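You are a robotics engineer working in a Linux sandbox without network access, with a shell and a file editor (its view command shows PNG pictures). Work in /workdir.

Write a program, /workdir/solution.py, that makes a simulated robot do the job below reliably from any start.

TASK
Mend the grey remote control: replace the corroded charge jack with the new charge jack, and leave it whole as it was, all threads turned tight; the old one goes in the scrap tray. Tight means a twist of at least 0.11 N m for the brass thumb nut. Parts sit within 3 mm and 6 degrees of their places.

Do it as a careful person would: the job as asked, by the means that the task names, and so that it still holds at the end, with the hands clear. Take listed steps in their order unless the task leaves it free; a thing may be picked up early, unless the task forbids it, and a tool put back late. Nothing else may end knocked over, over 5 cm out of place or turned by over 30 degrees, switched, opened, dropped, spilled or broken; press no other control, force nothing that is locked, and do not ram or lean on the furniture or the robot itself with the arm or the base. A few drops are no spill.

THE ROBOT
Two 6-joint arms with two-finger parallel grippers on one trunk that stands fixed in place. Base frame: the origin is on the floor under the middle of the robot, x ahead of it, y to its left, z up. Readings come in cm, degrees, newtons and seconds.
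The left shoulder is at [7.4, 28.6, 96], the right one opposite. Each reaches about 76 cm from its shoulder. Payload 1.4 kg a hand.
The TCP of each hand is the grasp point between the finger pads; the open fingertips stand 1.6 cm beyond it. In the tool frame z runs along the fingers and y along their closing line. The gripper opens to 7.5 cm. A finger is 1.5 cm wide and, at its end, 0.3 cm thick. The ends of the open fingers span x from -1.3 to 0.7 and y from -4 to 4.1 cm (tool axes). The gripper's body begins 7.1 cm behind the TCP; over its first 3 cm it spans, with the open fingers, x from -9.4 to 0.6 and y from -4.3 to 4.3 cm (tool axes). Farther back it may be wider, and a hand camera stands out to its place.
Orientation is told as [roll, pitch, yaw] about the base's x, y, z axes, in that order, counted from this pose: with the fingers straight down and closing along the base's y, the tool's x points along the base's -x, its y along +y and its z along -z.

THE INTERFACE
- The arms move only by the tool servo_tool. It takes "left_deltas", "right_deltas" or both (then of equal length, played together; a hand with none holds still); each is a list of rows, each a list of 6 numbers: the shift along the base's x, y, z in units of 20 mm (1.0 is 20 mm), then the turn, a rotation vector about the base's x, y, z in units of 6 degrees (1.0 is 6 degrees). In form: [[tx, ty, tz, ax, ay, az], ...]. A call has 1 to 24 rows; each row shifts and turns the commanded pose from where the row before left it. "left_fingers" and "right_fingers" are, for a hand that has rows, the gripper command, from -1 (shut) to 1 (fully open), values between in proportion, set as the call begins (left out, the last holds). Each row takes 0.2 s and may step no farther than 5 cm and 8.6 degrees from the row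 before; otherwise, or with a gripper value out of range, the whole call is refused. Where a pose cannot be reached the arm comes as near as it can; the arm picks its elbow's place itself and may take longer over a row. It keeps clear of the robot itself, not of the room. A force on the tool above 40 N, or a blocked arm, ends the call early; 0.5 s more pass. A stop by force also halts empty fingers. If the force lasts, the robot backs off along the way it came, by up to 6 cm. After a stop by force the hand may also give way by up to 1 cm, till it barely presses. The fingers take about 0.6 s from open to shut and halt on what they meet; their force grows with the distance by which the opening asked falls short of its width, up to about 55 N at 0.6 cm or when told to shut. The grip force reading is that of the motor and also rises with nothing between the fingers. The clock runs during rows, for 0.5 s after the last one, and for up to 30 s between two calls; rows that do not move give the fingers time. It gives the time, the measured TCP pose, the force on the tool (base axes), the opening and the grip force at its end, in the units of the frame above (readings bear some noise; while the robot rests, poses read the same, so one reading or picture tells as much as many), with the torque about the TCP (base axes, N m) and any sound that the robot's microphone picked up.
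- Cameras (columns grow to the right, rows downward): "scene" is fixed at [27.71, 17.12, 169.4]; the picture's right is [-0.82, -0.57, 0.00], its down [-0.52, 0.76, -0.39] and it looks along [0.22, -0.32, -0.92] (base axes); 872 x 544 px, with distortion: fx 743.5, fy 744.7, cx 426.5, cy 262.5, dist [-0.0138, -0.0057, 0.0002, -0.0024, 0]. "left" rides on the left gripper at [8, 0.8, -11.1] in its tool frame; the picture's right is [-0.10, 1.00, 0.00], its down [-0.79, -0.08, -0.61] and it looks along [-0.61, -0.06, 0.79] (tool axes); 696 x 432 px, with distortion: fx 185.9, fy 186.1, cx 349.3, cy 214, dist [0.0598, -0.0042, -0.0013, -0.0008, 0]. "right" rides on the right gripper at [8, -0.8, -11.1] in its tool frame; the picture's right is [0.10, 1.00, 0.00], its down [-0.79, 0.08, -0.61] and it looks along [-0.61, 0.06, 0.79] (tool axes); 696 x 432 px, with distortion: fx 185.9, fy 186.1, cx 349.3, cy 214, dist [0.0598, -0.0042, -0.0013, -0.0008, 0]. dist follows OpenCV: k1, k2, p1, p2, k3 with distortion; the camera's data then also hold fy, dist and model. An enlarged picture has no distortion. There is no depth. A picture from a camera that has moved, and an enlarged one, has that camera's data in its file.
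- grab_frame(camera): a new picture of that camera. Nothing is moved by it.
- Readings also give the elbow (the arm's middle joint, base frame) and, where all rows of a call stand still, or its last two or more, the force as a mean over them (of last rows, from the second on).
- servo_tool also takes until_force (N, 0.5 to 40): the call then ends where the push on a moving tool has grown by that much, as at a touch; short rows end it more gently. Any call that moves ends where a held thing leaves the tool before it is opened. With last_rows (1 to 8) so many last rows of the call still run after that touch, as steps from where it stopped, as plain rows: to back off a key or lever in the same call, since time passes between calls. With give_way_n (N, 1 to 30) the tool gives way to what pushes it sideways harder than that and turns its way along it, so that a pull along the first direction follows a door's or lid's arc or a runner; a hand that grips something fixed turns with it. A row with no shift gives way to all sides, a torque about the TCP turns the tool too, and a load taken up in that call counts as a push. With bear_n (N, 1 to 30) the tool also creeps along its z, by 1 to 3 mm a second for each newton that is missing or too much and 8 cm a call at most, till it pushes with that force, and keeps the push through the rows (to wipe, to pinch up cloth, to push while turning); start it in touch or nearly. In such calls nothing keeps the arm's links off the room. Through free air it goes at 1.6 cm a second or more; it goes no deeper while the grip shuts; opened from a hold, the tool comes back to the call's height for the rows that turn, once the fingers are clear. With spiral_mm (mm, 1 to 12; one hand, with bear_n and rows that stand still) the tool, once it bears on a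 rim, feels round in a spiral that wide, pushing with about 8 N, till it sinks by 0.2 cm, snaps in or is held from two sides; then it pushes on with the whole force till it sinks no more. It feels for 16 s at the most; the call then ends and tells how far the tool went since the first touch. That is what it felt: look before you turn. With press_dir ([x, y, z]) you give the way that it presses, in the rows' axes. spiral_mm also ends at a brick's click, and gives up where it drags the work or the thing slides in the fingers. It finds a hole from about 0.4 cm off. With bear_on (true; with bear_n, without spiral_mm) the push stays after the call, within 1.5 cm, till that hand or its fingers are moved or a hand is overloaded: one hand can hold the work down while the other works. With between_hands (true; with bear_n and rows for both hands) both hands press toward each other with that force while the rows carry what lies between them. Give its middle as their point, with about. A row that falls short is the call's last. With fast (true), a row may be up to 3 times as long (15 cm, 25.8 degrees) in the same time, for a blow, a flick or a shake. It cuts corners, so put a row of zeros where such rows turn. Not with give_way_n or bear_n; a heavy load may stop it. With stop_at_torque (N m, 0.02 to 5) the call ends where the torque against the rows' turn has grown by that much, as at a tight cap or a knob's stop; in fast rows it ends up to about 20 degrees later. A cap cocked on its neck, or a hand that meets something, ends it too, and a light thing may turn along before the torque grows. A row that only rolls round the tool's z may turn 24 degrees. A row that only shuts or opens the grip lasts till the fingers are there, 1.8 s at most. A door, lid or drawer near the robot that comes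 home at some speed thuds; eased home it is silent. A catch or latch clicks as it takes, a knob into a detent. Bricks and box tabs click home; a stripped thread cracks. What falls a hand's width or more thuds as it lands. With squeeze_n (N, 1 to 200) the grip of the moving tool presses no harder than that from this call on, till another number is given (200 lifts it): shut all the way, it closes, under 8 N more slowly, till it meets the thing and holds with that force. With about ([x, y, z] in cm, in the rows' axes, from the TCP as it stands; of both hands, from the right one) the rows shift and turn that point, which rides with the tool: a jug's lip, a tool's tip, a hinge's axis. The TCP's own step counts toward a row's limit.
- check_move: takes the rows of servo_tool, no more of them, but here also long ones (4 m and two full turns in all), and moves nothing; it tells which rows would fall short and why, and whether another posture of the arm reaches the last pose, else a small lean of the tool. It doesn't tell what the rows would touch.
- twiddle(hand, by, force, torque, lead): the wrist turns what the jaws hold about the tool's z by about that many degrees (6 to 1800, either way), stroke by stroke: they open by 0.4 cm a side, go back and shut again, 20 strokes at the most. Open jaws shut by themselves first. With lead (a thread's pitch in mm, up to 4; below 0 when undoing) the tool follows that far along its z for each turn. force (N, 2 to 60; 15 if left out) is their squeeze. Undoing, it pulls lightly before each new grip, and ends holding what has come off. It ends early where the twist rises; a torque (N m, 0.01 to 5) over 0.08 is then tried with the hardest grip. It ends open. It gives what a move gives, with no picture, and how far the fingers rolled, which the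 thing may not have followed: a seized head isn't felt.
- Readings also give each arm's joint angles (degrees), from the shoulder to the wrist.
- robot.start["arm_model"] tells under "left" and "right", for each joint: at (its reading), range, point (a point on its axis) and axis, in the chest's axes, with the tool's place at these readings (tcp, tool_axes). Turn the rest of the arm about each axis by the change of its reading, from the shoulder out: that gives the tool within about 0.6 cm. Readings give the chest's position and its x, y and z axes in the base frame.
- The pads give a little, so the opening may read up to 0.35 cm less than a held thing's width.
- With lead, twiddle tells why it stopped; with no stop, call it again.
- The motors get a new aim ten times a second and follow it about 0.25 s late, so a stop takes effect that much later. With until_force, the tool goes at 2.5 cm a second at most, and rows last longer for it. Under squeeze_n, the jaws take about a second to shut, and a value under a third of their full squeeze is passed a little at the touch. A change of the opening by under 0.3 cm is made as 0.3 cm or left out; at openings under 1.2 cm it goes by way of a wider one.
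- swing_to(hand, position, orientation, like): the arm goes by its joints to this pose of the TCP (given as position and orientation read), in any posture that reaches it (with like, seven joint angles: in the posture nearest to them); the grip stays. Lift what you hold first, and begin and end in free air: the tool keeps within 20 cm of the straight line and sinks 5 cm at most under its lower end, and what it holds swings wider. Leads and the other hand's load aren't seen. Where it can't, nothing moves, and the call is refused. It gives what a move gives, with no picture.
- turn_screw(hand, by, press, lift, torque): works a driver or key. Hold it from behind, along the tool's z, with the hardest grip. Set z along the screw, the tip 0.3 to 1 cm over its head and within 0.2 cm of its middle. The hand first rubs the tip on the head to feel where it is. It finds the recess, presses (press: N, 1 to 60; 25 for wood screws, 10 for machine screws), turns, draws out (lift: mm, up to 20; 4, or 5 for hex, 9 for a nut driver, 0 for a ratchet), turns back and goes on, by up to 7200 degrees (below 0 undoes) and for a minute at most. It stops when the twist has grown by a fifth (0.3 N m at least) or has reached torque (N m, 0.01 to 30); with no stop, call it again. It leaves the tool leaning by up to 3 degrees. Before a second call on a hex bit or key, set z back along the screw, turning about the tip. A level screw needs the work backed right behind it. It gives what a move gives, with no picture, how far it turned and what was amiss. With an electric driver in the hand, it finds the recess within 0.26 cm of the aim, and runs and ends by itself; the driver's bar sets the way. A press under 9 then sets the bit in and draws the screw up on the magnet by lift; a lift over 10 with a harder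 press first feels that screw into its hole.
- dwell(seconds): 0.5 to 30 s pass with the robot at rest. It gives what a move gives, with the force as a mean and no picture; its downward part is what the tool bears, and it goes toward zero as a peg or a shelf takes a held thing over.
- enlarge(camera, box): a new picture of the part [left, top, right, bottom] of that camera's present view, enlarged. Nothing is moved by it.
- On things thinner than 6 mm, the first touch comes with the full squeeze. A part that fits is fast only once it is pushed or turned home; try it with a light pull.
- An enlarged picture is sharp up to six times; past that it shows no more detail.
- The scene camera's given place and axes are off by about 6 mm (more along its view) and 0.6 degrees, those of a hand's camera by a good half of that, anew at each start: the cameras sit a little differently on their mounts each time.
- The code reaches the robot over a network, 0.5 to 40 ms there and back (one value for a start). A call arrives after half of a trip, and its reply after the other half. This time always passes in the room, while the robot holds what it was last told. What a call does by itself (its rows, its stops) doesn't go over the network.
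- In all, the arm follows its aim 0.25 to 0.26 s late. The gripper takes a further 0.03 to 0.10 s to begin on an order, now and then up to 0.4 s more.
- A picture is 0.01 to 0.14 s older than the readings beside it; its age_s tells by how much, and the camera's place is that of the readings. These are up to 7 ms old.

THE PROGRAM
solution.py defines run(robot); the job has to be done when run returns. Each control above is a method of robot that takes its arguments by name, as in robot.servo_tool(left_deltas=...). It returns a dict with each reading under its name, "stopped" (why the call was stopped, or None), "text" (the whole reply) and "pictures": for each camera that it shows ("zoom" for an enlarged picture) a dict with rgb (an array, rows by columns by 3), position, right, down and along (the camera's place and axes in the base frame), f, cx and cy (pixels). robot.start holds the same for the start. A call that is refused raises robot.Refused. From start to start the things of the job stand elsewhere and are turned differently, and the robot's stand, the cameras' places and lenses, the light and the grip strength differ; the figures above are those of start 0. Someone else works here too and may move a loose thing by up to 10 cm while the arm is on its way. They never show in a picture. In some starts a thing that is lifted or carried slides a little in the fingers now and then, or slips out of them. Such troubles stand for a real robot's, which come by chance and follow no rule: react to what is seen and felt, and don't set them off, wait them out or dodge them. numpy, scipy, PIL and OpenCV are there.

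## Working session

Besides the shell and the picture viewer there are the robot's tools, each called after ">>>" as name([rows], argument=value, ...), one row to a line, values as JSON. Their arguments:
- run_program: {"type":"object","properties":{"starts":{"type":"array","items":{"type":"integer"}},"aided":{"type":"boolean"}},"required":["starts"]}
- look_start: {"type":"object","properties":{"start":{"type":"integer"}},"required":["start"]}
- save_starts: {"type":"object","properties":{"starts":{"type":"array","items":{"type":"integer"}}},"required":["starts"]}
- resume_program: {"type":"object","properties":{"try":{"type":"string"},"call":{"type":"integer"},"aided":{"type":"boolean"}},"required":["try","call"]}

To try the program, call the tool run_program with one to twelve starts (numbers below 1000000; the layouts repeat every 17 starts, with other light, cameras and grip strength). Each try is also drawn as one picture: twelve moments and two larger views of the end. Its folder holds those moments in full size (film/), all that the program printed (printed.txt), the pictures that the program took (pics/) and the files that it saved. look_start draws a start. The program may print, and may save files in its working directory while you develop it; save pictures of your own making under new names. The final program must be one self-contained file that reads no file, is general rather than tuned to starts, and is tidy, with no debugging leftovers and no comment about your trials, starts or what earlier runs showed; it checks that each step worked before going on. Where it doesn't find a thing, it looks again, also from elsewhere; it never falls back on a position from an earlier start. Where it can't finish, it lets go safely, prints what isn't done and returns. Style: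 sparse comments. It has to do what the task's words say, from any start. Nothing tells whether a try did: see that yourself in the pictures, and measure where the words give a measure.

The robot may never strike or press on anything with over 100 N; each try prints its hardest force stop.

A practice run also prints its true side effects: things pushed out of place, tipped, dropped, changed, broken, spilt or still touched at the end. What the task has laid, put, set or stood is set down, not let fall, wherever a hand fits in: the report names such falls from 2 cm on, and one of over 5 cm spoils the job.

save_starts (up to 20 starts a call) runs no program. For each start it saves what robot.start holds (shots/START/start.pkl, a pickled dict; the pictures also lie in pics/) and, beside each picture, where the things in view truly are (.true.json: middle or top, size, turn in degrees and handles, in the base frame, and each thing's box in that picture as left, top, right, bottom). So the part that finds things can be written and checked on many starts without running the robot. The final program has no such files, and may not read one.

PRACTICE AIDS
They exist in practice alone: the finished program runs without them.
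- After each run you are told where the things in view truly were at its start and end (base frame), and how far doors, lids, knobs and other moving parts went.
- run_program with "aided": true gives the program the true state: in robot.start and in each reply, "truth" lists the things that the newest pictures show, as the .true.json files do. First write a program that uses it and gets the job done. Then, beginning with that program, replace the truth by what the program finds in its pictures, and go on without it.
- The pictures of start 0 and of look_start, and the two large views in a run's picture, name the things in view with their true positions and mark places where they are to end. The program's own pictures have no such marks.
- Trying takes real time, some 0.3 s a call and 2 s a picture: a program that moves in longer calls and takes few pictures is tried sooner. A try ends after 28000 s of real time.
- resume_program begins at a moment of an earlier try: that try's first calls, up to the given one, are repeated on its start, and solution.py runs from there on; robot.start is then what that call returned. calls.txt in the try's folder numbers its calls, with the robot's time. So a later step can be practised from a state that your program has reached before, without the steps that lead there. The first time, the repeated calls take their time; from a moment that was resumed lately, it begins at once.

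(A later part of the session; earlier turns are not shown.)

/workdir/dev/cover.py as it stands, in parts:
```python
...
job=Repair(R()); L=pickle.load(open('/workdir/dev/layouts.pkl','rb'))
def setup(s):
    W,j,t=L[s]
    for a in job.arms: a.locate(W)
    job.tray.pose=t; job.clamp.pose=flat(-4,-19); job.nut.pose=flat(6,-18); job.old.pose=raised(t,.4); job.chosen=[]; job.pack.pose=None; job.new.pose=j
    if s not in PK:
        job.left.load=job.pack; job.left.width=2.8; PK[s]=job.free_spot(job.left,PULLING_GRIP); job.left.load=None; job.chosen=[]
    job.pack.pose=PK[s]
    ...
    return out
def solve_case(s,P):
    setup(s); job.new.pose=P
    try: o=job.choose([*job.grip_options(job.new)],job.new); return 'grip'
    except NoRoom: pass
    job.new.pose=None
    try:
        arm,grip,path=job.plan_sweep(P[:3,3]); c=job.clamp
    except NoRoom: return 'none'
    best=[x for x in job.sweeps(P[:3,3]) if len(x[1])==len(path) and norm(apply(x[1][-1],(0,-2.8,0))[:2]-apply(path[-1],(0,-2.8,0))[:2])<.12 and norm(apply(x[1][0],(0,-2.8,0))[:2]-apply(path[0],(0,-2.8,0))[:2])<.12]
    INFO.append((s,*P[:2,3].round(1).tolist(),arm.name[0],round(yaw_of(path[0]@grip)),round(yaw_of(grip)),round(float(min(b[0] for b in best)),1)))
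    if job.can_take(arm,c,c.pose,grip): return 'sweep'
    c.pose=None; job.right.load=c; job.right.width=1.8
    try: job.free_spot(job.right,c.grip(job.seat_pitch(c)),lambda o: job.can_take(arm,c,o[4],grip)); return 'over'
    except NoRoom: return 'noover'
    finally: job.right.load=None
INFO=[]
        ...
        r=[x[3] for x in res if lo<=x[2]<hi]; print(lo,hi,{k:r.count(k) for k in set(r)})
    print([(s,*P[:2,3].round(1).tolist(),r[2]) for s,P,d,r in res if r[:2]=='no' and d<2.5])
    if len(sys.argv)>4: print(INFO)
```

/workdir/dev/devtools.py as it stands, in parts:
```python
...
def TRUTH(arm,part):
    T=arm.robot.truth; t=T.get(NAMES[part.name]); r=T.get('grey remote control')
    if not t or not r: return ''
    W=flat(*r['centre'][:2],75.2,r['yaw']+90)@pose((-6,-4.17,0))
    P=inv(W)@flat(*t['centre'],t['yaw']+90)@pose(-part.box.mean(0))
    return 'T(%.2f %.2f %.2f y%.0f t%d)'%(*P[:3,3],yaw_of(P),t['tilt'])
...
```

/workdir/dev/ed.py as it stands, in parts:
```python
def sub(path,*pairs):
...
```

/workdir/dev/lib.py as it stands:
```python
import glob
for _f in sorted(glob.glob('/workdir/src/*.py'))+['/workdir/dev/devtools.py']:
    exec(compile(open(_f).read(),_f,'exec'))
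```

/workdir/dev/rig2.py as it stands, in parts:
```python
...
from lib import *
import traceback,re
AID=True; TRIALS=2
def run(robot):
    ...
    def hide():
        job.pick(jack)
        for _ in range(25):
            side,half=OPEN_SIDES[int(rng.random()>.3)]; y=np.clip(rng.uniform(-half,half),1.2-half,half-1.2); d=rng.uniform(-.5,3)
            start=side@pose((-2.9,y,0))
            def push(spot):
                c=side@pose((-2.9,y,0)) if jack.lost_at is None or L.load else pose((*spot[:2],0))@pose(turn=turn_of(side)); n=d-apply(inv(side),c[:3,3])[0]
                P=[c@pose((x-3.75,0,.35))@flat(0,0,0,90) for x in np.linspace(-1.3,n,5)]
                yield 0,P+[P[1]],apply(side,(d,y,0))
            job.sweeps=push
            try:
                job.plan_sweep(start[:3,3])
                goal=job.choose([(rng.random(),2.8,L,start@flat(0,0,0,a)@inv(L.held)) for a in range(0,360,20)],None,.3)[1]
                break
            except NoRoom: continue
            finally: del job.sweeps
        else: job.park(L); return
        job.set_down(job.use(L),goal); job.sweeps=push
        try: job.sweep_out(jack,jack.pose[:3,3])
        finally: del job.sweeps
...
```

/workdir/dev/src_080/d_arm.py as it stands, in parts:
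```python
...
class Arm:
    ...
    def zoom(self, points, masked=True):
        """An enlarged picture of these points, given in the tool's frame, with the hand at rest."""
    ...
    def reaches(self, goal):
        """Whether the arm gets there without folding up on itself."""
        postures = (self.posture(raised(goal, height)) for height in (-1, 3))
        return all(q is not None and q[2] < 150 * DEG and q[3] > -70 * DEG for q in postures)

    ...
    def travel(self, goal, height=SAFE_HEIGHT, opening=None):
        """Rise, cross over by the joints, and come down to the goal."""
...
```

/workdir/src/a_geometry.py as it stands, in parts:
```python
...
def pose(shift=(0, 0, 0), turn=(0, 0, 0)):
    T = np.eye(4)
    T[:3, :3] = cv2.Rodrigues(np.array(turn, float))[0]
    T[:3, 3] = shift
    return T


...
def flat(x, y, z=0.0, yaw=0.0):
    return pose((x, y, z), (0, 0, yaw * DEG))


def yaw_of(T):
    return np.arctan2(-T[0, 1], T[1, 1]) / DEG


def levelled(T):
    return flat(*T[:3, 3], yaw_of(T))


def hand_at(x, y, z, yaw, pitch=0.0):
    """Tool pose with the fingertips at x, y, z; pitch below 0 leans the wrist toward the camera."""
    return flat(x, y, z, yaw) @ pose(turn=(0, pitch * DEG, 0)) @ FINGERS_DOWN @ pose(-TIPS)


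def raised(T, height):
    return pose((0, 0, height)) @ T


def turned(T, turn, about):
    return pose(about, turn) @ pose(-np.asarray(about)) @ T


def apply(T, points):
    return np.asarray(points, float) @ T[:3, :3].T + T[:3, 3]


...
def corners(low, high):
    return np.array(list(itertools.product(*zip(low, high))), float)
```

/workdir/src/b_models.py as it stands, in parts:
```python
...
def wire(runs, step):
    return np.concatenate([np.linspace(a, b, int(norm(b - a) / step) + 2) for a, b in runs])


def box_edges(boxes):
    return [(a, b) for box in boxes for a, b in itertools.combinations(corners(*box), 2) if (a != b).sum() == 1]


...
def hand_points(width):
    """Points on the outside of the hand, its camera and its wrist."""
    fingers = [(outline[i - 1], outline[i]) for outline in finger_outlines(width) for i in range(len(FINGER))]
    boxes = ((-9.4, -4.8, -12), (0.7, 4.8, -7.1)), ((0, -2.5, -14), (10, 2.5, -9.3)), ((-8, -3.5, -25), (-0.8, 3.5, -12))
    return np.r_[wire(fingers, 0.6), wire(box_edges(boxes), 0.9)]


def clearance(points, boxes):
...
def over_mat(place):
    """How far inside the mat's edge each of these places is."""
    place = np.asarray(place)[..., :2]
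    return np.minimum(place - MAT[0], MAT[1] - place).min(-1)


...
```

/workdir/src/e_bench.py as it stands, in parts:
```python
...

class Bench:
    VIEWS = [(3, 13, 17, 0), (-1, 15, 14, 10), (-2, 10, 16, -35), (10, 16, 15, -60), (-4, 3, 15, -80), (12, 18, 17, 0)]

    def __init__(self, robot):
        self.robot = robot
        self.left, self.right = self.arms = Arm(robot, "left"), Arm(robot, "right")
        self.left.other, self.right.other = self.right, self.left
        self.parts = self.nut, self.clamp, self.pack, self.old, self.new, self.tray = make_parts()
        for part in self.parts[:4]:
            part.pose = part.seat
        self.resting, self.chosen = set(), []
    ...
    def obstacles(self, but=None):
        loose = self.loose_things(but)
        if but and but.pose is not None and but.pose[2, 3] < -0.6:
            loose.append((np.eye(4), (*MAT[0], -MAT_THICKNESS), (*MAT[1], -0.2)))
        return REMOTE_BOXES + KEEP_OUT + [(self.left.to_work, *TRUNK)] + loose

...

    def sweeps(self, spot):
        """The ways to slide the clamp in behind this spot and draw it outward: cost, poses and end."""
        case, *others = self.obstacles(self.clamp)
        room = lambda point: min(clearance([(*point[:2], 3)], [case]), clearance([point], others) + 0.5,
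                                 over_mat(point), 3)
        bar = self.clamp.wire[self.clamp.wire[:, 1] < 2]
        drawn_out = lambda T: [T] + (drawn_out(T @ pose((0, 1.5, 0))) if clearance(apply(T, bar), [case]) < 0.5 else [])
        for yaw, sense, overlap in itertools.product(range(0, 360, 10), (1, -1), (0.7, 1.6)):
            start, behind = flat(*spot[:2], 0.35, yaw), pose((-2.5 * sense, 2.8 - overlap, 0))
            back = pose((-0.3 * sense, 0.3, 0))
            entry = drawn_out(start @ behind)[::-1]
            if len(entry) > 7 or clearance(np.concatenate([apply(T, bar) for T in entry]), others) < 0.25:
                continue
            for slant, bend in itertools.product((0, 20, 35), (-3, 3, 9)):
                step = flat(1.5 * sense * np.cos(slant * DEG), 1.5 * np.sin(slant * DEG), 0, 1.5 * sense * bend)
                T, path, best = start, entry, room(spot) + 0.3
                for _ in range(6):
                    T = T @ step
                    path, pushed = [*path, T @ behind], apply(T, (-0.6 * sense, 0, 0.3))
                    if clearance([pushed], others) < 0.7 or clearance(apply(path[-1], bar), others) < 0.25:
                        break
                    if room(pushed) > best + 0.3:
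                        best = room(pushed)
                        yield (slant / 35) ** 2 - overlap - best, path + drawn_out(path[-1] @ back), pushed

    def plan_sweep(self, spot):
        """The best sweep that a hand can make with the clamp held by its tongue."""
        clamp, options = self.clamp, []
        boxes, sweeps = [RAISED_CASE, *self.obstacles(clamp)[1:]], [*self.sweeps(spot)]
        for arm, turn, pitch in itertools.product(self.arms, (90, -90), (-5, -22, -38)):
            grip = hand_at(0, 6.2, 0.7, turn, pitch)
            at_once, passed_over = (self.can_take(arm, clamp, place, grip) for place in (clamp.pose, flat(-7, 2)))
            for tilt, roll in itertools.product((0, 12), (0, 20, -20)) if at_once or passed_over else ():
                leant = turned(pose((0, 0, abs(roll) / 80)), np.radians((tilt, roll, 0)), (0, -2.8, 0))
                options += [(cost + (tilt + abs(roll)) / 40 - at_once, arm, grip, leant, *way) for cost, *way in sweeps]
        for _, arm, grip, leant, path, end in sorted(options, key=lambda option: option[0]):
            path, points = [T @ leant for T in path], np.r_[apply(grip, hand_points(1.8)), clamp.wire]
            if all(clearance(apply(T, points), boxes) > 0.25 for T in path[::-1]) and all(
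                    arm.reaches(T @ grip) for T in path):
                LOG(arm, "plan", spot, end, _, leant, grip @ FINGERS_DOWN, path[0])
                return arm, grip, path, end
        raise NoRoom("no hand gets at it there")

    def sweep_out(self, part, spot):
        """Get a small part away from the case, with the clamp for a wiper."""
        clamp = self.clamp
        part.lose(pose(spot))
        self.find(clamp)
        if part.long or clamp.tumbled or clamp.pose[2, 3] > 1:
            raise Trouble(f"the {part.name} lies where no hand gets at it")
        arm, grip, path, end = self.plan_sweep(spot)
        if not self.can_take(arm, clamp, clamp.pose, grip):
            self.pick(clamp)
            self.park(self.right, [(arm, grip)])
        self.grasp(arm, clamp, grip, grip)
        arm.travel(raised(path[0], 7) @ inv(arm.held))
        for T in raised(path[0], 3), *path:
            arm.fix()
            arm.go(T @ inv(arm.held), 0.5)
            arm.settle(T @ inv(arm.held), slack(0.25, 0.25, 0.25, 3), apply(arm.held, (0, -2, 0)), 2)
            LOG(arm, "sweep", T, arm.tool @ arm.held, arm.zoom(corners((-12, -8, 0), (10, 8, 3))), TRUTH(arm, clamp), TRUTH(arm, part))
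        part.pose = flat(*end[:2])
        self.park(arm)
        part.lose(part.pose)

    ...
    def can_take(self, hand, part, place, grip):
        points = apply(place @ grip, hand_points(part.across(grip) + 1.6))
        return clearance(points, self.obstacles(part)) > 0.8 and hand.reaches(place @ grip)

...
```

```bash
cd /workdir && python - <<'E'
import sys; sys.path.insert(0,'dev')
from ed import *
sub('e_bench.py',
('    def sweeps(self, spot):','    def plan_sweep'),'',
'''[*self.sweeps(spot)]
''','''[*sweeps_from(spot, self.obstacles(clamp))]
''',
'''

class Bench:''','''

def sweeps_from(spot, obstacles):
    """The ways to slide the clamp in behind a part and wipe it outward: cost, the clamp's poses, the part's end."""
    case, *others = obstacles
    bar, part = wire(box_edges([((-0.9, -2.8, 0), (0.9, 2, 1))]), 0.7), [(0, 0, 0.3)]

    def worth(place):
        room = clearance([place], others)
        return min(clearance([(*place[:2], 3)], [case]), room + 0.5, over_mat(place), 3) + 0.4 * min(room, 3)

    def drawn_out(T):
        return [T] + (drawn_out(T @ pose((0, 1.5, 0))) if clearance(apply(T, bar), [case]) < 0.5 else [])

    def given_way(T, points, least):
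        places = (T @ pose((0, y, 0)) for y in (0, 0.3, 0.65, 1))
        return next((place for place in places if clearance(apply(place, points), others) > least), None)

    for yaw, sense, overlap in itertools.product(range(0, 360, 10), (1, -1), (0.6, 1.5)):
        entry = drawn_out(flat(*spot[:2], 0.35, yaw) @ pose((-2.5 * sense, 2.8 - overlap, 0)))[::-1]
        if len(entry) > 7 or clearance(np.concatenate([apply(T, bar) for T in entry]), others) < 0.2:
            continue
        for straight, bend in (0, 0), (0, 7), (0, 14), (2, 7), (2, 14):
            path, end, best = entry, (*spot[:2], 0.3), worth((*spot[:2], 0.3)) + 0.3
            for step in range(7):
                turn = (0, 0, sense * bend * DEG * (step >= straight))
                T = given_way(turned(path[-1], turn, end) @ pose((1.3 * sense, 0, 0)), bar, 0.2)
                along = -9 if T is None else apply(inv(T), end)[1]  # the part slides freely along the clamp
                pushed = given_way(T @ pose((1.9 * sense, along, 0)), part, 0.9) if along > -3.4 else None
                if pushed is None or (inv(T) @ pushed)[1, 3] < -2.6:
                    break
                path, end = [*path, T], pushed[:3, 3]
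                if worth(end) > best + 0.3:
                    best = worth(end)
                    yield -overlap - best, path + drawn_out(T @ pose((-0.3 * sense, 0.3, 0))), end


class Bench:''',
'''        arm.travel(raised(path[0], 7) @ inv(arm.held))
        for T in raised(path[0], 3), *path:
            arm.fix()
''','''        for T in pose((0, -12, 12)), pose((0, 0, 3)):
            arm.travel(levelled(path[0]) @ T @ inv(arm.held))
            arm.fix()
        for T in raised(path[0], 2), *path:
''',
''', arm.zoom(corners((-12, -8, 0), (10, 8, 3))), TRUTH(arm, clamp), TRUTH(arm, part))''',''')''')
sub('/workdir/dev/cover.py',"arm,grip,path=job.plan_sweep","arm,grip,path,end=job.plan_sweep",("    best=[x for","    if job.can_take"),'''    INFO.append((s,*P[:2,3].round(1).tolist(),*end[:2].round(1).tolist()))
    if depth<3:
        r=solve_case(s,flat(*end[:2],0,yaw_of(path[-1])+90*(s%2)),depth+1); return 's'+r
    return 'more'
''',"def solve_case(s,P):","def solve_case(s,P,depth=0):","r[2]) for s,P,d,r in res if r[:2]=='no' and","r) for s,P,d,r in res if r[-4:]!='grip' and")
sub('/workdir/dev/rig2.py','def push(spot):','def push(spot,obs):','            job.sweeps=push\n','            lib.sweeps_from=push\n','            finally: del job.sweeps','            finally: lib.sweeps_from=sweeps_from','job.sweeps=push\n        try','lib.sweeps_from=push\n        try','        finally: del job.sweeps','        finally: lib.sweeps_from=sweeps_from','import traceback,re','import traceback,re,lib','d=rng.uniform(-.5,3)','d=rng.uniform(-.7,2.3)',"hide,3)","hide,6)")
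E
cd /tmp; (timeout 1500 python /workdir/dev/cover.py 2.5 1 6 > /tmp/c1.txt 2>&1 & timeout 1500 python /workdir/dev/cover.py 2.5 4 6 > /tmp/c2.txt 2>&1; wait; cat /tmp/c1.txt /tmp/c2.txt)
```

```text
-9 -0.7 {'sgrip': 5, 'none': 2}
-0.7 1 {'sgrip': 6, 'none': 4}
1 2.5 {'sgrip': 15, 'none': 3, 'ssgrip': 1, 'sssgrip': 1}
2.5 4 {}
4 9 {}
[(0, 2.5, 14.1, 'none'), (3, 2.8, 13.0, 'none'), (3, 3.5, 13.2, 'none'), (3, 1.6, 13.7, 'none'), (8, 1.3, 12.3, 'none'), (10, 2.3, 11.4, 'none'), (10, 15.6, 13.5, 'none'), (11, 14.2, 10.2, 'none'), (13, 2.8, 12.1, 'none')]
-9 -0.7 {'none': 2, 'sgrip': 6}
-0.7 1 {'none': 6, 'sgrip': 12}
1 2.5 {'ssnone': 1, 'none': 2, 'sgrip': 6, 'sssmore': 1}
2.5 4 {}
4 9 {}
[(3, 2.3, 12.6, 'none'), (3, 1.1, 13.5, 'none'), (3, 2.3, 13.8, 'none'), (4, 2.0, 11.3, 'ssnone'), (4, 2.7, 13.9, 'none'), (7, 2.7, 12.0, 'none'), (10, 15.5, 13.6, 'none'), (10, 12.4, 7.0, 'none'), (10, 12.8, 9.0, 'none'), (11, 15.0, 9.8, 'none'), (11, 0.6, 11.5, 'sssmore'), (12, 13.2, 9.7, 'none')]
```

```bash
cd /tmp && cat > /tmp/t.py <<'E'
import sys; sys.path.insert(0,'/workdir/dev')
from cover import *
for s,x,y in ((3,1.6,13.7),(0,2.5,14.1),(4,2.7,13.9),(7,2.7,12),(13,2.8,12.1)):
    setup(s); job.new.pose=None; c=job.clamp; spot=np.array([x,y,0]); S=sorted(sweeps_from(spot,job.obstacles(c)),key=lambda o:o[0])
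    print(s,x,y,len(S),sorted({round(yaw_of(o[1][0])) for o in S}),job.pack.pose[:2,3])
    boxes=[RAISED_CASE,*job.obstacles(c)[1:]]
    for arm,turn,pitch in itertools.product(job.arms,(90,-90),(15,-5,-22,-38)):
        grip=hand_at(0,6.2,.7,turn,pitch); pts=np.r_[apply(grip,hand_points(1.8)),c.wire]; best=None; nfree=0
        for cost,path,end in S:
            for tilt,roll in itertools.product((0,12),(0,20,-20,35,-35)):
                leant=turned(pose((0,0,abs(roll)/80)),np.radians((tilt,roll,0)),(0,-2.8,0)); P=[T@leant for T in path]
                if all(clearance(apply(T,pts),boxes)>.25 for T in P[::-1]):
                    nfree+=1
                    if all(arm.reaches(T@grip) for T in P): best=(round(cost,1),round(yaw_of(path[0])),tilt,roll,end[:2]); break
            if best: break
        if best: print('  ',arm.name[0],turn,pitch,[int(job.can_take(arm,c,p,grip)) for p in (c.pose,flat(-7,2),flat(-7,6,0,180))],*best)
E
timeout 570 python /tmp/t.py
```

```text
3 1.6 13.7 151 [-60, -50, -40, -30, -20, -10, 0] [-7.   24.33]
   l 90 15 [0, 0, 0] -4.8 -40 12 -20 [-0.76 17.61]
   l 90 -5 [0, 0, 0] -4.8 -50 0 -20 [-0.04 17.96]
   l 90 -22 [0, 0, 0] -4.8 -60 0 -35 [-0.27 17.88]
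   l -90 -5 [0, 0, 0] -3.6 -10 12 0 [ 0.34 15.3 ]
   l -90 -22 [0, 0, 0] -3.6 -10 12 0 [ 0.34 15.3 ]
   l -90 -38 [0, 0, 0] -3.5 -10 12 0 [ 0.15 15.35]
0 2.5 14.1 142 [-60, -50, -40, -30, -20, -10, 0, 10, 20, 110] [-6.34 27.15]
   l 90 15 [0, 0, 0] -4.8 -40 12 -35 [-0.28 17.64]
   l 90 -5 [0, 0, 0] -4.8 -50 0 -35 [ 1.13 17.08]
   l 90 -22 [0, 0, 0] -5.7 -60 0 -35 [ 1.66 17.28]
   l -90 -5 [0, 0, 0] -4.7 -40 12 -20 [-0.68 17.39]
   l -90 -22 [0, 0, 0] -4.7 -30 12 0 [ 8.67 16.59]
   l -90 -38 [0, 0, 0] -4.7 -30 12 0 [ 8.67 16.59]
4 2.7 13.9 148 [-50, -40, -30, -20, -10, 0, 10, 110] [-7.   28.33]
   l 90 15 [0, 0, 0] -5.7 -20 12 -35 [ 0.32 17.67]
   l 90 -5 [0, 0, 0] -5.7 -50 0 -35 [ 0.14 17.69]
   l 90 -22 [0, 0, 0] -5.7 -50 0 -20 [ 0.14 17.69]
   l -90 -5 [0, 0, 0] -4.8 -40 12 -35 [-1.82 17.69]
   l -90 -22 [0, 0, 0] -4.8 -40 12 -35 [-1.82 17.69]
   l -90 -38 [0, 0, 0] -4.8 -30 12 0 [ 9.36 17.59]
7 2.7 12 40 [-50, -40, 0, 90, 100, 110] [-7.   25.33]
   l 90 -5 [0, 0, 0] -0.8 100 0 0 [ 2.58 12.69]
13 2.8 12.1 34 [-50, -40, 0, 90, 100, 110] [-7.   25.33]
```

```bash
cd /workdir && ls && ls dev src && wc -l src/*.py && diff -r src dev/src_080 | head -400
```

```text
data.pkl
dev
log.txt
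mont.py
pics
runs
shots
shots.pkl
solution.py
src
src_bak046
src_old
start0
dev:
__pycache__
an1.py
an2.py
base.py
build.py
cands.json
collect1.py
collect2.py
cover.pkl
cover.py
devtools.py
drv.sh
eba.py
ed.py
fing.py
fing2.py
fit1.py
fit2.py
fuzz.py
jackcol.py
kcal.py
lag2.py
lag3.py
lag4.py
lag5.py
lagdata.py
layouts.pkl
lib.py
mfit.py
mount2.pkl
moves.py
ortho.py
partshots.py
peek.py
pics.py
plot.py
rake.py
rig.py
rig2.py
seat.py
sfm.pkl
sfm.py
show.py
showkept.py
sighterr.py
slips.py
solution_050.py
solution_067.py
solution_080.py
spottest.py
src_050
src_067
src_080
story.py
tw.sh
under.py
views0.pkl
views1.pkl
views2.pkl

src:
a_geometry.py
b_models.py
c_vision.py
d_arm.py
e_bench.py
f_job.py
  100 src/a_geometry.py
  222 src/b_models.py
  167 src/c_vision.py
  414 src/d_arm.py
  525 src/e_bench.py
  447 src/f_job.py
 1875 total
diff -r src/a_geometry.py dev/src_080/a_geometry.py
8d7
< import functools
diff -r src/b_models.py dev/src_080/b_models.py
93,101d92
< def wire(runs, step):
<     return np.concatenate([np.linspace(a, b, int(norm(b - a) / step) + 2) for a, b in runs])
< 
< 
< def box_edges(boxes):
<     return [(a, b) for box in boxes for a, b in itertools.combinations(corners(*box), 2) if (a != b).sum() == 1]
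< 
< 
< @functools.cache
104,106c95,99
<     fingers = [(outline[i - 1], outline[i]) for outline in finger_outlines(width) for i in range(len(FINGER))]
<     boxes = ((-9.4, -4.8, -12), (0.7, 4.8, -7.1)), ((0, -2.5, -14), (10, 2.5, -9.3)), ((-8, -3.5, -25), (-0.8, 3.5, -12))
<     return np.r_[wire(fingers, 0.6), wire(box_edges(boxes), 0.9)]
---
>     runs = [(outline[i - 1], outline[i], 0.6) for outline in finger_outlines(width) for i in range(len(FINGER))]
>     for box in (((-9.4, -4.8, -12), (0.7, 4.8, -7.1)), ((0, -2.5, -14), (10, 2.5, -9.3)),
>                 ((-8, -3.5, -25), (-0.8, 3.5, -12))):
>         runs += [(a, b, 0.9) for a, b in itertools.combinations(corners(*box), 2) if (a != b).sum() == 1]
>     return np.concatenate([np.linspace(a, b, int(norm(b - a) / step) + 2) for a, b, step in runs])
150c143
<         self.core, self.wire = np.subtract(blocks[0][1], blocks[0][0]), wire(box_edges(blocks), 0.7)
---
>         self.core = np.subtract(blocks[0][1], blocks[0][0])
diff -r src/e_bench.py dev/src_080/e_bench.py
7,41d6
< def sweeps_from(spot, obstacles):
<     """The ways to slide the clamp in behind a part and wipe it outward: cost, the clamp's poses, the part's end."""
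<     case, *others = obstacles
<     bar, part = wire(box_edges([((-0.9, -2.8, 0), (0.9, 2, 1))]), 0.7), [(0, 0, 0.3)]
< 
<     def worth(place):
<         room = clearance([place], others)
<         return min(clearance([(*place[:2], 3)], [case]), room + 0.5, over_mat(place), 3) + 0.4 * min(room, 3)
< 
<     def drawn_out(T):
<         return [T] + (drawn_out(T @ pose((0, 1.5, 0))) if clearance(apply(T, bar), [case]) < 0.5 else [])
< 
<     def given_way(T, points, least):
<         places = (T @ pose((0, y, 0)) for y in (0, 0.3, 0.65, 1))
<         return next((place for place in places if clearance(apply(place, points), others) > least), None)
< 
<     for yaw, sense, overlap in itertools.product(range(0, 360, 10), (1, -1), (0.6, 1.5)):
<         entry = drawn_out(flat(*spot[:2], 0.35, yaw) @ pose((-2.5 * sense, 2.8 - overlap, 0)))[::-1]
<         if len(entry) > 7 or clearance(np.concatenate([apply(T, bar) for T in entry]), others) < 0.2:
<             continue
<         for straight, bend in (0, 0), (0, 7), (0, 14), (2, 7), (2, 14):
<             path, end, best = entry, (*spot[:2], 0.3), worth((*spot[:2], 0.3)) + 0.3
<             for step in range(7):
<                 turn = (0, 0, sense * bend * DEG * (step >= straight))
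<                 T = given_way(turned(path[-1], turn, end) @ pose((1.3 * sense, 0, 0)), bar, 0.2)
<                 along = -9 if T is None else apply(inv(T), end)[1]  # the part slides freely along the clamp
<                 pushed = given_way(T @ pose((1.9 * sense, along, 0)), part, 0.9) if along > -3.4 else None
<                 if pushed is None or (inv(T) @ pushed)[1, 3] < -2.6:
<                     break
<                 path, end = [*path, T], pushed[:3, 3]
<                 if worth(end) > best + 0.3:
<                     best = worth(end)
<                     yield -overlap - best, path + drawn_out(T @ pose((-0.3 * sense, 0.3, 0))), end
< 
< 
238d202
<         LOG(arm, "peek", self.picture(arm, places[::7, ::7].reshape(-1, 3), [RAISED_CASE, *REMOTE_BOXES[1:]] + self.loose_things()), side, TRUTH(arm, self.new))
313c277
<         if but and but.pose is not None and but.pose[2, 3] < -0.6:
---
>         if but is not None and but.pose[2, 3] < -0.6:
408,424c372,390
<     def plan_sweep(self, spot):
<         """The best sweep that a hand can make with the clamp held by its tongue."""
<         clamp, options = self.clamp, []
<         boxes, sweeps = [RAISED_CASE, *self.obstacles(clamp)[1:]], [*sweeps_from(spot, self.obstacles(clamp))]
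<         for arm, turn, pitch in itertools.product(self.arms, (90, -90), (-5, -22, -38)):
<             grip = hand_at(0, 6.2, 0.7, turn, pitch)
<             at_once, passed_over = (self.can_take(arm, clamp, place, grip) for place in (clamp.pose, flat(-7, 2)))
<             for tilt, roll in itertools.product((0, 12), (0, 20, -20)) if at_once or passed_over else ():
<                 leant = turned(pose((0, 0, abs(roll) / 80)), np.radians((tilt, roll, 0)), (0, -2.8, 0))
<                 options += [(cost + (tilt + abs(roll)) / 40 - at_once, arm, grip, leant, *way) for cost, *way in sweeps]
<         for _, arm, grip, leant, path, end in sorted(options, key=lambda option: option[0]):
<             path, points = [T @ leant for T in path], np.r_[apply(grip, hand_points(1.8)), clamp.wire]
<             if all(clearance(apply(T, points), boxes) > 0.25 for T in path[::-1]) and all(
<                     arm.reaches(T @ grip) for T in path):
<                 LOG(arm, "plan", spot, end, _, leant, grip @ FINGERS_DOWN, path[0])
<                 return arm, grip, path, end
<         raise NoRoom("no hand gets at it there")
---
>     def sweeps(self, spot):
>         """The ways to put the clamp in behind this spot and swing it outward, as options to choose from."""
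>         solid = self.obstacles(self.clamp)
>         hollow, hand = [RAISED_CASE, *solid[1:]], hand_points(1.8)
>         bar = grid((-0.9, -2.8), (1, 2.8), 1, 0.6).reshape(-1, 3)
>         for yaw, sense, degrees in itertools.product(range(0, 360, 10), (1, -1), (30, 45, 60, 75)):
>             start = flat(*spot[:2], 0.35, yaw) @ pose((-2.6 * sense, 1.2, 0))
>             pivot = apply(start, (2.6 * sense, 6.8, 0))
>             swing = [turned(start, (0, 0, sense * turn * DEG), pivot) for turn in range(0, degrees + 1, 15)]
>             track = np.array([apply(T, (1.9 * sense, -1.2, 0.3)) for T in swing])
>             room = min(clearance(track[-1:], solid), over_mat(track[-1]), 3)
>             entries = [start @ pose((0, y, 0)) for y in range(9)] if room > 1 and clearance(track, hollow) > 0.8 else []
>             entry = next((T for T in entries if clearance(apply(T, bar), solid) > 0.6), None)
>             for turn, pitch in itertools.product((90, -90), (0, -11, -25)) if entry is not None else ():
>                 path, grip = [raised(entry, 7), entry, *swing], hand_at(0, 6.2, 0.7, turn, pitch)
>                 free = clearance(np.concatenate([apply(T, np.r_[apply(grip, hand), bar]) for T in path]), hollow)
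>                 for arm in self.arms if free > 0.35 else ():
>                     cost = 6 / (room + 1) + degrees / 100 + 0.5 / min(free, 1)
>                     yield cost, 3.2, arm, self.clamp.pose @ grip, grip, path
433,436c399,400
<         arm, grip, path, end = self.plan_sweep(spot)
<         if not self.can_take(arm, clamp, clamp.pose, grip):
<             self.pick(clamp)
<             self.park(self.right, [(arm, grip)])
---
>         in_reach = lambda option: all(option[2].posture(T @ option[4]) is not None for T in option[5])
>         arm, _, grip, path = self.choose([*self.sweeps(spot)], clamp, proviso=in_reach)
438,441c402,404
<         for T in pose((0, -12, 12)), pose((0, 0, 3)):
<             arm.travel(levelled(path[0]) @ T @ inv(arm.held))
<             arm.fix()
<         for T in raised(path[0], 2), *path:
---
>         arm.travel(path[0] @ inv(arm.held))
>         arm.fix()
>         for T in path[1:]:
443,445c406,408
<             arm.settle(T @ inv(arm.held), slack(0.25, 0.25, 0.25, 3), apply(arm.held, (0, -2, 0)), 2)
<             LOG(arm, "sweep", T, arm.tool @ arm.held)
<         part.pose = flat(*end[:2])
---
>             arm.settle(T @ inv(arm.held), slack(0.3, 0.3, 0.25, 3), arm.held[:3, 3], 2)
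>             LOG(arm, "sweep", T, arm.tool @ arm.held, TRUTH(arm, clamp), TRUTH(arm, part), arm.zoom(corners((-12, -8, 0), (10, 8, 3))))
>         arm.go(path[-1] @ pose((0, 2, 0.3)) @ inv(arm.held), 0.5)
447d409
<         part.lose(part.pose)
505,514c467,475
<     def can_take(self, hand, part, place, grip):
<         points = apply(place @ grip, hand_points(part.across(grip) + 1.6))
<         return clearance(points, self.obstacles(part)) > 0.8 and hand.reaches(place @ grip)
< 
<     def park(self, arm, takers=None):
<         """Set the held part down where one of these hands gets its grip, or else a useful one."""
<         part = arm.load
<         useful = [(hand, part.grip(*grip)) for hand, *grip in self.useful_grips(part)[:1 if part.round else None]]
<         proviso = lambda option: any(self.can_take(hand, part, option[4], grip) for hand, grip in takers or useful)
<         self.set_down(self.use(arm), self.free_spot(arm, inv(arm.held), proviso))
---
>     def park(self, arm):
>         """Set the held part down where it can be taken with a useful grip."""
>         part, boxes = arm.load, self.obstacles()
>         takers = [(hand, part.grip(*grip)) for hand, *grip in self.useful_grips(part)[:1 if part.round else None]]
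>         points = hand_points(part.across(takers[0][1]) + 1.6)
>         can_be_taken = lambda option: any(
>             clearance(apply(option[4] @ grip, points), boxes) > 0.8 and hand.reaches(option[4] @ grip)
>             for hand, grip in takers)
>         self.set_down(self.use(arm), self.free_spot(arm, inv(arm.held), can_be_taken))
```

```bash
cd /workdir && cat src/a_geometry.py src/b_models.py
```

```text
"""Replace the charge jack of the grey remote control.

Lengths are in cm. The work frame has its origin on the mat under the clamp's stud, with y
along the battery pack and z up. The arms' readings are too coarse for the fits, so each hand
camera finds its own pose from the remote's edges and the hands are steered by that.
"""
import contextlib
import functools
import itertools

import cv2
import numpy as np
from scipy.ndimage import gaussian_filter1d, median_filter
from scipy.spatial.transform import Rotation
from scipy.special import log_ndtr

DEG = np.pi / 180
FINGERS_DOWN = np.diag([-1.0, 1.0, -1.0, 1.0])
TIPS = np.array([0, 0, 1.6])
inv = np.linalg.inv
norm = np.linalg.norm


class Trouble(Exception):
    pass


class Jolt(Trouble):
    """A move was stopped by force."""


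class NoRoom(Trouble):
    pass


# ---------------------------------------------------------------- poses

def pose(shift=(0, 0, 0), turn=(0, 0, 0)):
    T = np.eye(4)
    T[:3, :3] = cv2.Rodrigues(np.array(turn, float))[0]
    T[:3, 3] = shift
    return T


def frame(place, axes):
    return pose(place, Rotation.from_matrix(np.transpose(axes)).as_rotvec())


def turn_of(T):
    return Rotation.from_matrix(T[:3, :3]).as_rotvec()


def flat(x, y, z=0.0, yaw=0.0):
    return pose((x, y, z), (0, 0, yaw * DEG))


def yaw_of(T):
    return np.arctan2(-T[0, 1], T[1, 1]) / DEG


def levelled(T):
    return flat(*T[:3, 3], yaw_of(T))


def hand_at(x, y, z, yaw, pitch=0.0):
    """Tool pose with the fingertips at x, y, z; pitch below 0 leans the wrist toward the camera."""
    return flat(x, y, z, yaw) @ pose(turn=(0, pitch * DEG, 0)) @ FINGERS_DOWN @ pose(-TIPS)


def raised(T, height):
    return pose((0, 0, height)) @ T


def turned(T, turn, about):
    return pose(about, turn) @ pose(-np.asarray(about)) @ T


def apply(T, points):
    return np.asarray(points, float) @ T[:3, :3].T + T[:3, 3]


def gap(T, goal):
    """Shift and turn that take T to goal, in the outer frame's axes."""
    return np.r_[goal[:3, 3] - T[:3, 3], turn_of(goal @ inv(T))]


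def advanced(T, step):
    moved = pose(turn=step[3:]) @ T
    moved[:3, 3] = T[:3, 3] + step[:3]
    return moved


def spread(shift, degrees):
    return np.r_[np.ones(3) * shift, np.ones(3) * degrees * DEG]


def corners(low, high):
    return np.array(list(itertools.product(*zip(low, high))), float)


# ---------------------------------------------------------------- shapes
# An edge sample holds: point, tangent, normal of the face it bounds, normal of a neighbouring
# face that must be turned away for it to show, and the colour mix that rises into the face.

LIGHT, DARK, BLACK, GREEN = (0.33, 0.34, 0.33), (-0.33, -0.34, -0.33), (0.3, -0.15, -0.9), (-1, 2.2, -1.5)
WARM, RED, YELLOW, GOLD, WHITE = (1, 0, -0.5), (1, -1, 0), (0.5, 0.5, -1), (1, 0.3, -0.5), (0, 0, 1)
TEAL, ANY = (-1.5, 1.5, 0.4), (0, 0, 0)
UP, DOWN = (0, 0, 1), (0, 0, -1)


def line(a, b, colour, face=UP, away=ANY, step=0.15, margin=0.1):
    a, b = np.array(a, float), np.array(b, float)
    length = norm(b - a)
    along = (b - a) / length
    places = np.linspace(margin, length - margin, max(2, int((length - 2 * margin) / step)))
    return np.array([[a + s * along, along, face, away, colour] for s in places])


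def patch(x0, x1, y0, y1, z, colour, **spacing):
    ring = [(x0, y0, z), (x1, y0, z), (x1, y1, z), (x0, y1, z)]
    return np.concatenate([line(ring[i - 1], ring[i], colour, **spacing) for i in range(4)])


def prism(ring, z0, z1, colour, **spacing):
    """The outline of an upright convex body."""
    low, high = (np.c_[ring, np.full(len(ring), z)] for z in (z0, z1))
    sides = np.cross(np.roll(low, -1, 0) - low, UP)
    sides /= norm(sides, axis=1, keepdims=True)
    runs = []
    for i in range(len(ring)):
        for a, b, left, right in ((high[i - 1], high[i], UP, sides[i - 1]),
                                  (low[i - 1], low[i], sides[i - 1], DOWN),
                                  (low[i], high[i], sides[i - 1], sides[i])):
            runs += [line(a, b, colour, left, right, **spacing), line(b, a, colour, right, left, **spacing)]
    return np.concatenate(runs)


def block(low, high, colour, **spacing):
    (x0, y0, z0), (x1, y1, z1) = low, high
    return prism([(x0, y0), (x1, y0), (x1, y1), (x0, y1)], z0, z1, colour, **spacing)


def circle(radius, count):
    angles = np.arange(count) * 2 * np.pi / count
    return radius * np.c_[np.cos(angles), np.sin(angles)]


def disc(x, y, z, radius, colour, count=12):
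    return np.array([[(x + radius * c, y + radius * s, z), (-s, c, 0), UP, ANY, colour]
                     for c, s in circle(1, count)])


def carried(T, edges):
    out = edges.copy()
    out[:, :4] = edges[:, :4] @ T[:3, :3].T
    out[:, 0] += T[:3, 3]
    return out


REMOTE_EDGES = np.concatenate([
    patch(-2.37, 12.53, -5.018, 13.369, 6.057, DARK, step=0.3, margin=1.0),
    block((2.31, 1.095, 6.73), (11.65, 7.165, 6.87), WARM, step=0.3, margin=0.05),
    patch(4.082, 6.483, 5.858, 6.765, 6.9, LIGHT),
    patch(4.065, 6.292, 5.262, 5.698, 6.9, LIGHT),
    patch(7.92, 8.477, 8.432, 10.886, 5.47, LIGHT, step=0.2),
    patch(5.139, 5.671, 8.39, 10.743, 5.47, LIGHT, step=0.2),
    patch(7.922, 8.472, -2.639, -0.165, 5.47, LIGHT, step=0.2),
    patch(5.127, 5.671, -2.691, -0.308, 5.47, LIGHT, step=0.2)])
NEW_JACK_TOP = np.concatenate([
    patch(-0.645, 0.645, 0.63, 0.972, 1.4, LIGHT),
    *(patch(x - 0.1, x + 0.1, -0.975, -0.315, 1.4, GOLD, margin=0.06) for x in (-0.45, 0, 0.45))])
OLD_JACK_TOP = np.concatenate([
    patch(-0.7, 0.7, -1.075, 0.63, 1.4, TEAL),
    *(patch(x - 0.12, x + 0.12, -0.975, -0.1, 1.5, TEAL, margin=0.06) for x in (-0.45, 0, 0.45))])

# One finger's outline as its camera sees it; y is counted from the pad.
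FINGER = np.array([(-2.305, 0.025, -0.53), (-0.535, 0, 1.487), (0.503, 0.021, 1.578),
                   (0.6, 0.267, 1.6), (0.608, 0.763, -1.214), (0.65, 1.888, -3.966),
                   (0.7, 3.4, -7.3), (-9.4, 0.1, -7.3)])


def finger_outlines(width):
    return [(FINGER + (0, width / 2, 0)) * (1, side, 1) for side in (1, -1)]


def finger_edges(width):
    plus, minus = finger_outlines(width)
    runs = [*zip(plus[1:6], plus[:5]), *zip(minus[:5], minus[1:6])]
    return np.concatenate([line(a, b, DARK, (0.6, 0, -0.8), step=min(0.12, norm(b - a) / 15),
                                margin=max(0.08, 0.15 * norm(b - a))) for a, b in runs])


def wire(runs, step):
    return np.concatenate([np.linspace(a, b, int(norm(b - a) / step) + 2) for a, b in runs])


def box_edges(boxes):
    return [(a, b) for box in boxes for a, b in itertools.combinations(corners(*box), 2) if (a != b).sum() == 1]


@functools.cache
def hand_points(width):
    """Points on the outside of the hand, its camera and its wrist."""
    fingers = [(outline[i - 1], outline[i]) for outline in finger_outlines(width) for i in range(len(FINGER))]
    boxes = ((-9.4, -4.8, -12), (0.7, 4.8, -7.1)), ((0, -2.5, -14), (10, 2.5, -9.3)), ((-8, -3.5, -25), (-0.8, 3.5, -12))
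    return np.r_[wire(fingers, 0.6), wire(box_edges(boxes), 0.9)]


def clearance(points, boxes):
    least = np.inf
    for place, low, high in boxes:
        local = apply(inv(place), points)
        outside = np.maximum(np.subtract(low, local), local - high)
        least = min(least, (norm(np.maximum(outside, 0), axis=1) + np.minimum(outside.max(1), 0)).min())
    return least


BENCH_HEIGHT = 75.2
MAT, MAT_THICKNESS = np.array([(-9.4, -26.6), (20.6, 30.9)]), 1.2
REMOTE_BOXES = [(np.eye(4), *box) for box in (
    ((-2.65, -5.3, 0), (12.8, 13.65, 6.1)), ((1.9, -4, 6), (12, 12.3, 7.2)), ((2.3, 1, 7), (11.7, 7.2, 8.2)),
    ((12.8, -4, 1), (14.7, 12.5, 6)), ((-0.3, -0.3, 6), (0.3, 0.3, 8.3)),
    *(((x, y, 0), (x + 3, y + 3, 3.3)) for x in (-3.6, 10.75) for y in (-6.25, 11.6)))]
RAISED_CASE = np.eye(4), (-2.65, -5.3, 2.75), (12.8, 13.65, 6.1)  # it stands on four blocks
OPEN_SIDES = [(flat(-2.65, 4.2), 7), (flat(5.1, 13.65, 0, -90), 5.3), (flat(5.1, -5.3, 0, 90), 5.3)]
KEEP_OUT = [(np.eye(4), *box) for box in (
    ((23, -60, 0), (60, 60, 35)), ((6, 37.5, 0), (60, 60, 5)), ((8, -60, 0), (60, -30, 7)))]
TRUNK = (-30, -22, 0), (14.8, 22, 130)  # in the base frame


def over_mat(place):
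    """How far inside the mat's edge each of these places is."""
    place = np.asarray(place)[..., :2]
    return np.minimum(place - MAT[0], MAT[1] - place).min(-1)


UPRIGHT, SIDES, ENDS = (0, 0), [(0, 90), (0, -90)], [(90, 0), (-90, 0)]


class Part:
    """A loose thing. Its frame lies on its underside, turned like the work frame when it is seated.

    It is made of blocks, the first of which is gripped. A lie tells by how many degrees it
    is tipped about x and y.
    """

    def __init__(self, name, blocks, edges, falls=(), seat=None, hold=(0, 0.35), yaw=90, weight=0.0):
        self.name, self.hold, self.yaw, self.weight = name, hold, yaw, weight
        self.solid, self.drawing = np.concatenate([corners(*block) for block in blocks]), edges
        self.core, self.wire = np.subtract(blocks[0][1], blocks[0][0]), wire(box_edges(blocks), 0.7)
        self.long = self.core[1] > 5
        self.lies = [UPRIGHT, *falls]
        self.seat = None if seat is None else pose(seat)
        self.pose = self.lost_at = None
        self.rolling = np.zeros(3)  # the axis about which it was last tipped
        self.lay(UPRIGHT)

    def lay(self, lie):
        about_x, about_y = np.radians(lie)
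        tipped = pose(turn=(about_x, 0, 0)) @ pose(turn=(0, about_y, 0)) @ pose((0, 0, -self.core[2] / 2))
        self.tipped = raised(tipped, -apply(tipped, self.solid)[:, 2].min())
        self.points, self.marked = apply(self.tipped, self.solid), carried(self.tipped, self.drawing)
        self.box = np.array([self.points.min(0), self.points.max(0)])
        self.size = self.box[1] - self.box[0]
        self.lie, self.tumbled = lie, lie != UPRIGHT
        self.righting = -np.sign((0, about_y, 0) if about_y else (about_x, 0, 0))
        self.round = "nut" in self.name and not self.tumbled
        # Marks that were out of sight may be on any face, so a tumbled part is followed by its outline.
        self.edges = self.marked[self.marked[:, 3].any(1)] if self.tumbled else self.marked

    def lose(self, place):
        self.pose, self.lost_at = None, place[:3, 3]

    def corners(self, margin=0.0):
        return corners(self.box[0] - margin, self.box[1] + margin)

    def across(self, grip):
        return self.core[0] if self.round else round(abs(grip[:3, 1] @ self.tipped[:3, :3]) @ self.core, 2)

    def grip(self, pitch=-11, turn=0):
        """The tool's pose in the part's frame."""
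        y, z = self.hold
        if self.tumbled:
            centre = apply(self.tipped, (0, y, self.core[2] / 2))
            depth = 0.8 - abs(self.tipped[2, [0, 2]]) @ self.core[[0, 2]] / 2 if self.long else 0.2
            return hand_at(*centre, self.yaw + turn, pitch) @ pose((0, 0, depth))
        if "jack" in self.name:  # the leaning fingers must pass the case's end wall
            y = min(0, 0.27 + 2.2 * np.tan(pitch * DEG)) * (turn == 0)
        return hand_at(0, y, z + 0.6 * abs(np.sin(pitch * DEG)), self.yaw + turn, pitch)

    def tipping(self, grip):
        """How to hold the tumbled part on the mat so that it settles on its next face, or None."""
        hand = hand_points(self.across(grip) + 0.6)
        for degrees in (90, 80, 70, 60) if self.long else (90, 80, 70):
            T = pose(turn=self.righting * degrees * DEG)
            T = raised(T, -apply(T, self.points)[:, 2].min())
            if (apply(T @ grip, hand)[:, 2] > np.where(hand[:, 2] > -7, -0.2, 0.3 if self.long else 1.2)).all():
                return T
        return None


def make_parts():
    nut = [prism(circle(0.88, 20), 0.03, 1.37, YELLOW, margin=0.07),
           disc(0, 0, 1.4, 0.86, ANY, 20), disc(0, 0, 1.4, 0.31, DARK)]
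    nut += [carried(pose((0, 0, 1.4), (np.pi, 0, 0)), edges) for edges in nut[1:]]
    base = block((-0.9, -2.8, 0), (0.9, 2.75, 1), RED, margin=0.3)
    tongue = block((-0.9, 2.35, 1.4), (0.9, 7, 1.75), RED, margin=0.2)
    clamp = [base[base[:, 0, 1] < 1.8], tongue[tongue[:, 0, 1] > 3],
             disc(0, -2, 1, 0.25, (-1, 0, 0)), disc(0, 0, 1, 0.3, (-1, 0, 0))]
    pack = [block((-1.38, -4.95, 0.05), (1.38, 4.95, 2.71), YELLOW, step=0.3, margin=0.5),
            patch(-0.807, 0.807, 0.52, 4.54, 2.81, WHITE, step=0.2)]
    jack_body, jack_fit = [((-0.75, -1.1, 0), (0.75, 1.1, 1.4))], ((0, 12.25, 3.3), (0, 0.6), -90)
    jack = lambda colour, step: block((-0.72, -1.075, 0), (0.72, 1.075, 1.33), colour, step=step, margin=0.2)
    tray = block((-3.45, -4.45, 0.1), (3.45, 4.45, 1.8), WARM, step=0.3, margin=0.9)
    return (Part("thumb nut", [((-0.9, -0.9, 0), (0.9, 0.9, 1.4))], np.concatenate(nut), SIDES[:1], (0, 0, 7.3)),
            Part("pack clamp", [((-0.9, -2.8, 0), (0.9, 2.75, 1)), ((-0.9, 2.35, 1.4), (0.9, 7, 1.75))],
                 np.concatenate(clamp), [*SIDES, (8, 180)], (0, 0, 6.3), (0.8, 0.35)),
            Part("battery pack", [((-1.4, -5, 0), (1.4, 5, 2.8))], np.concatenate(pack), SIDES,
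                 (0, 8.3, 4.9), (0, 1.3), -90, weight=2.0),
            Part("corroded jack", jack_body, jack(GREEN, 0.1), ENDS[:1], *jack_fit),
            Part("new jack", jack_body, np.concatenate([jack(BLACK, 0.25), NEW_JACK_TOP]), SIDES + ENDS, *jack_fit),
            Part("scrap tray", [((-3.5, -4.5, 0), (3.5, 4.5, 1.8))], tray))
```

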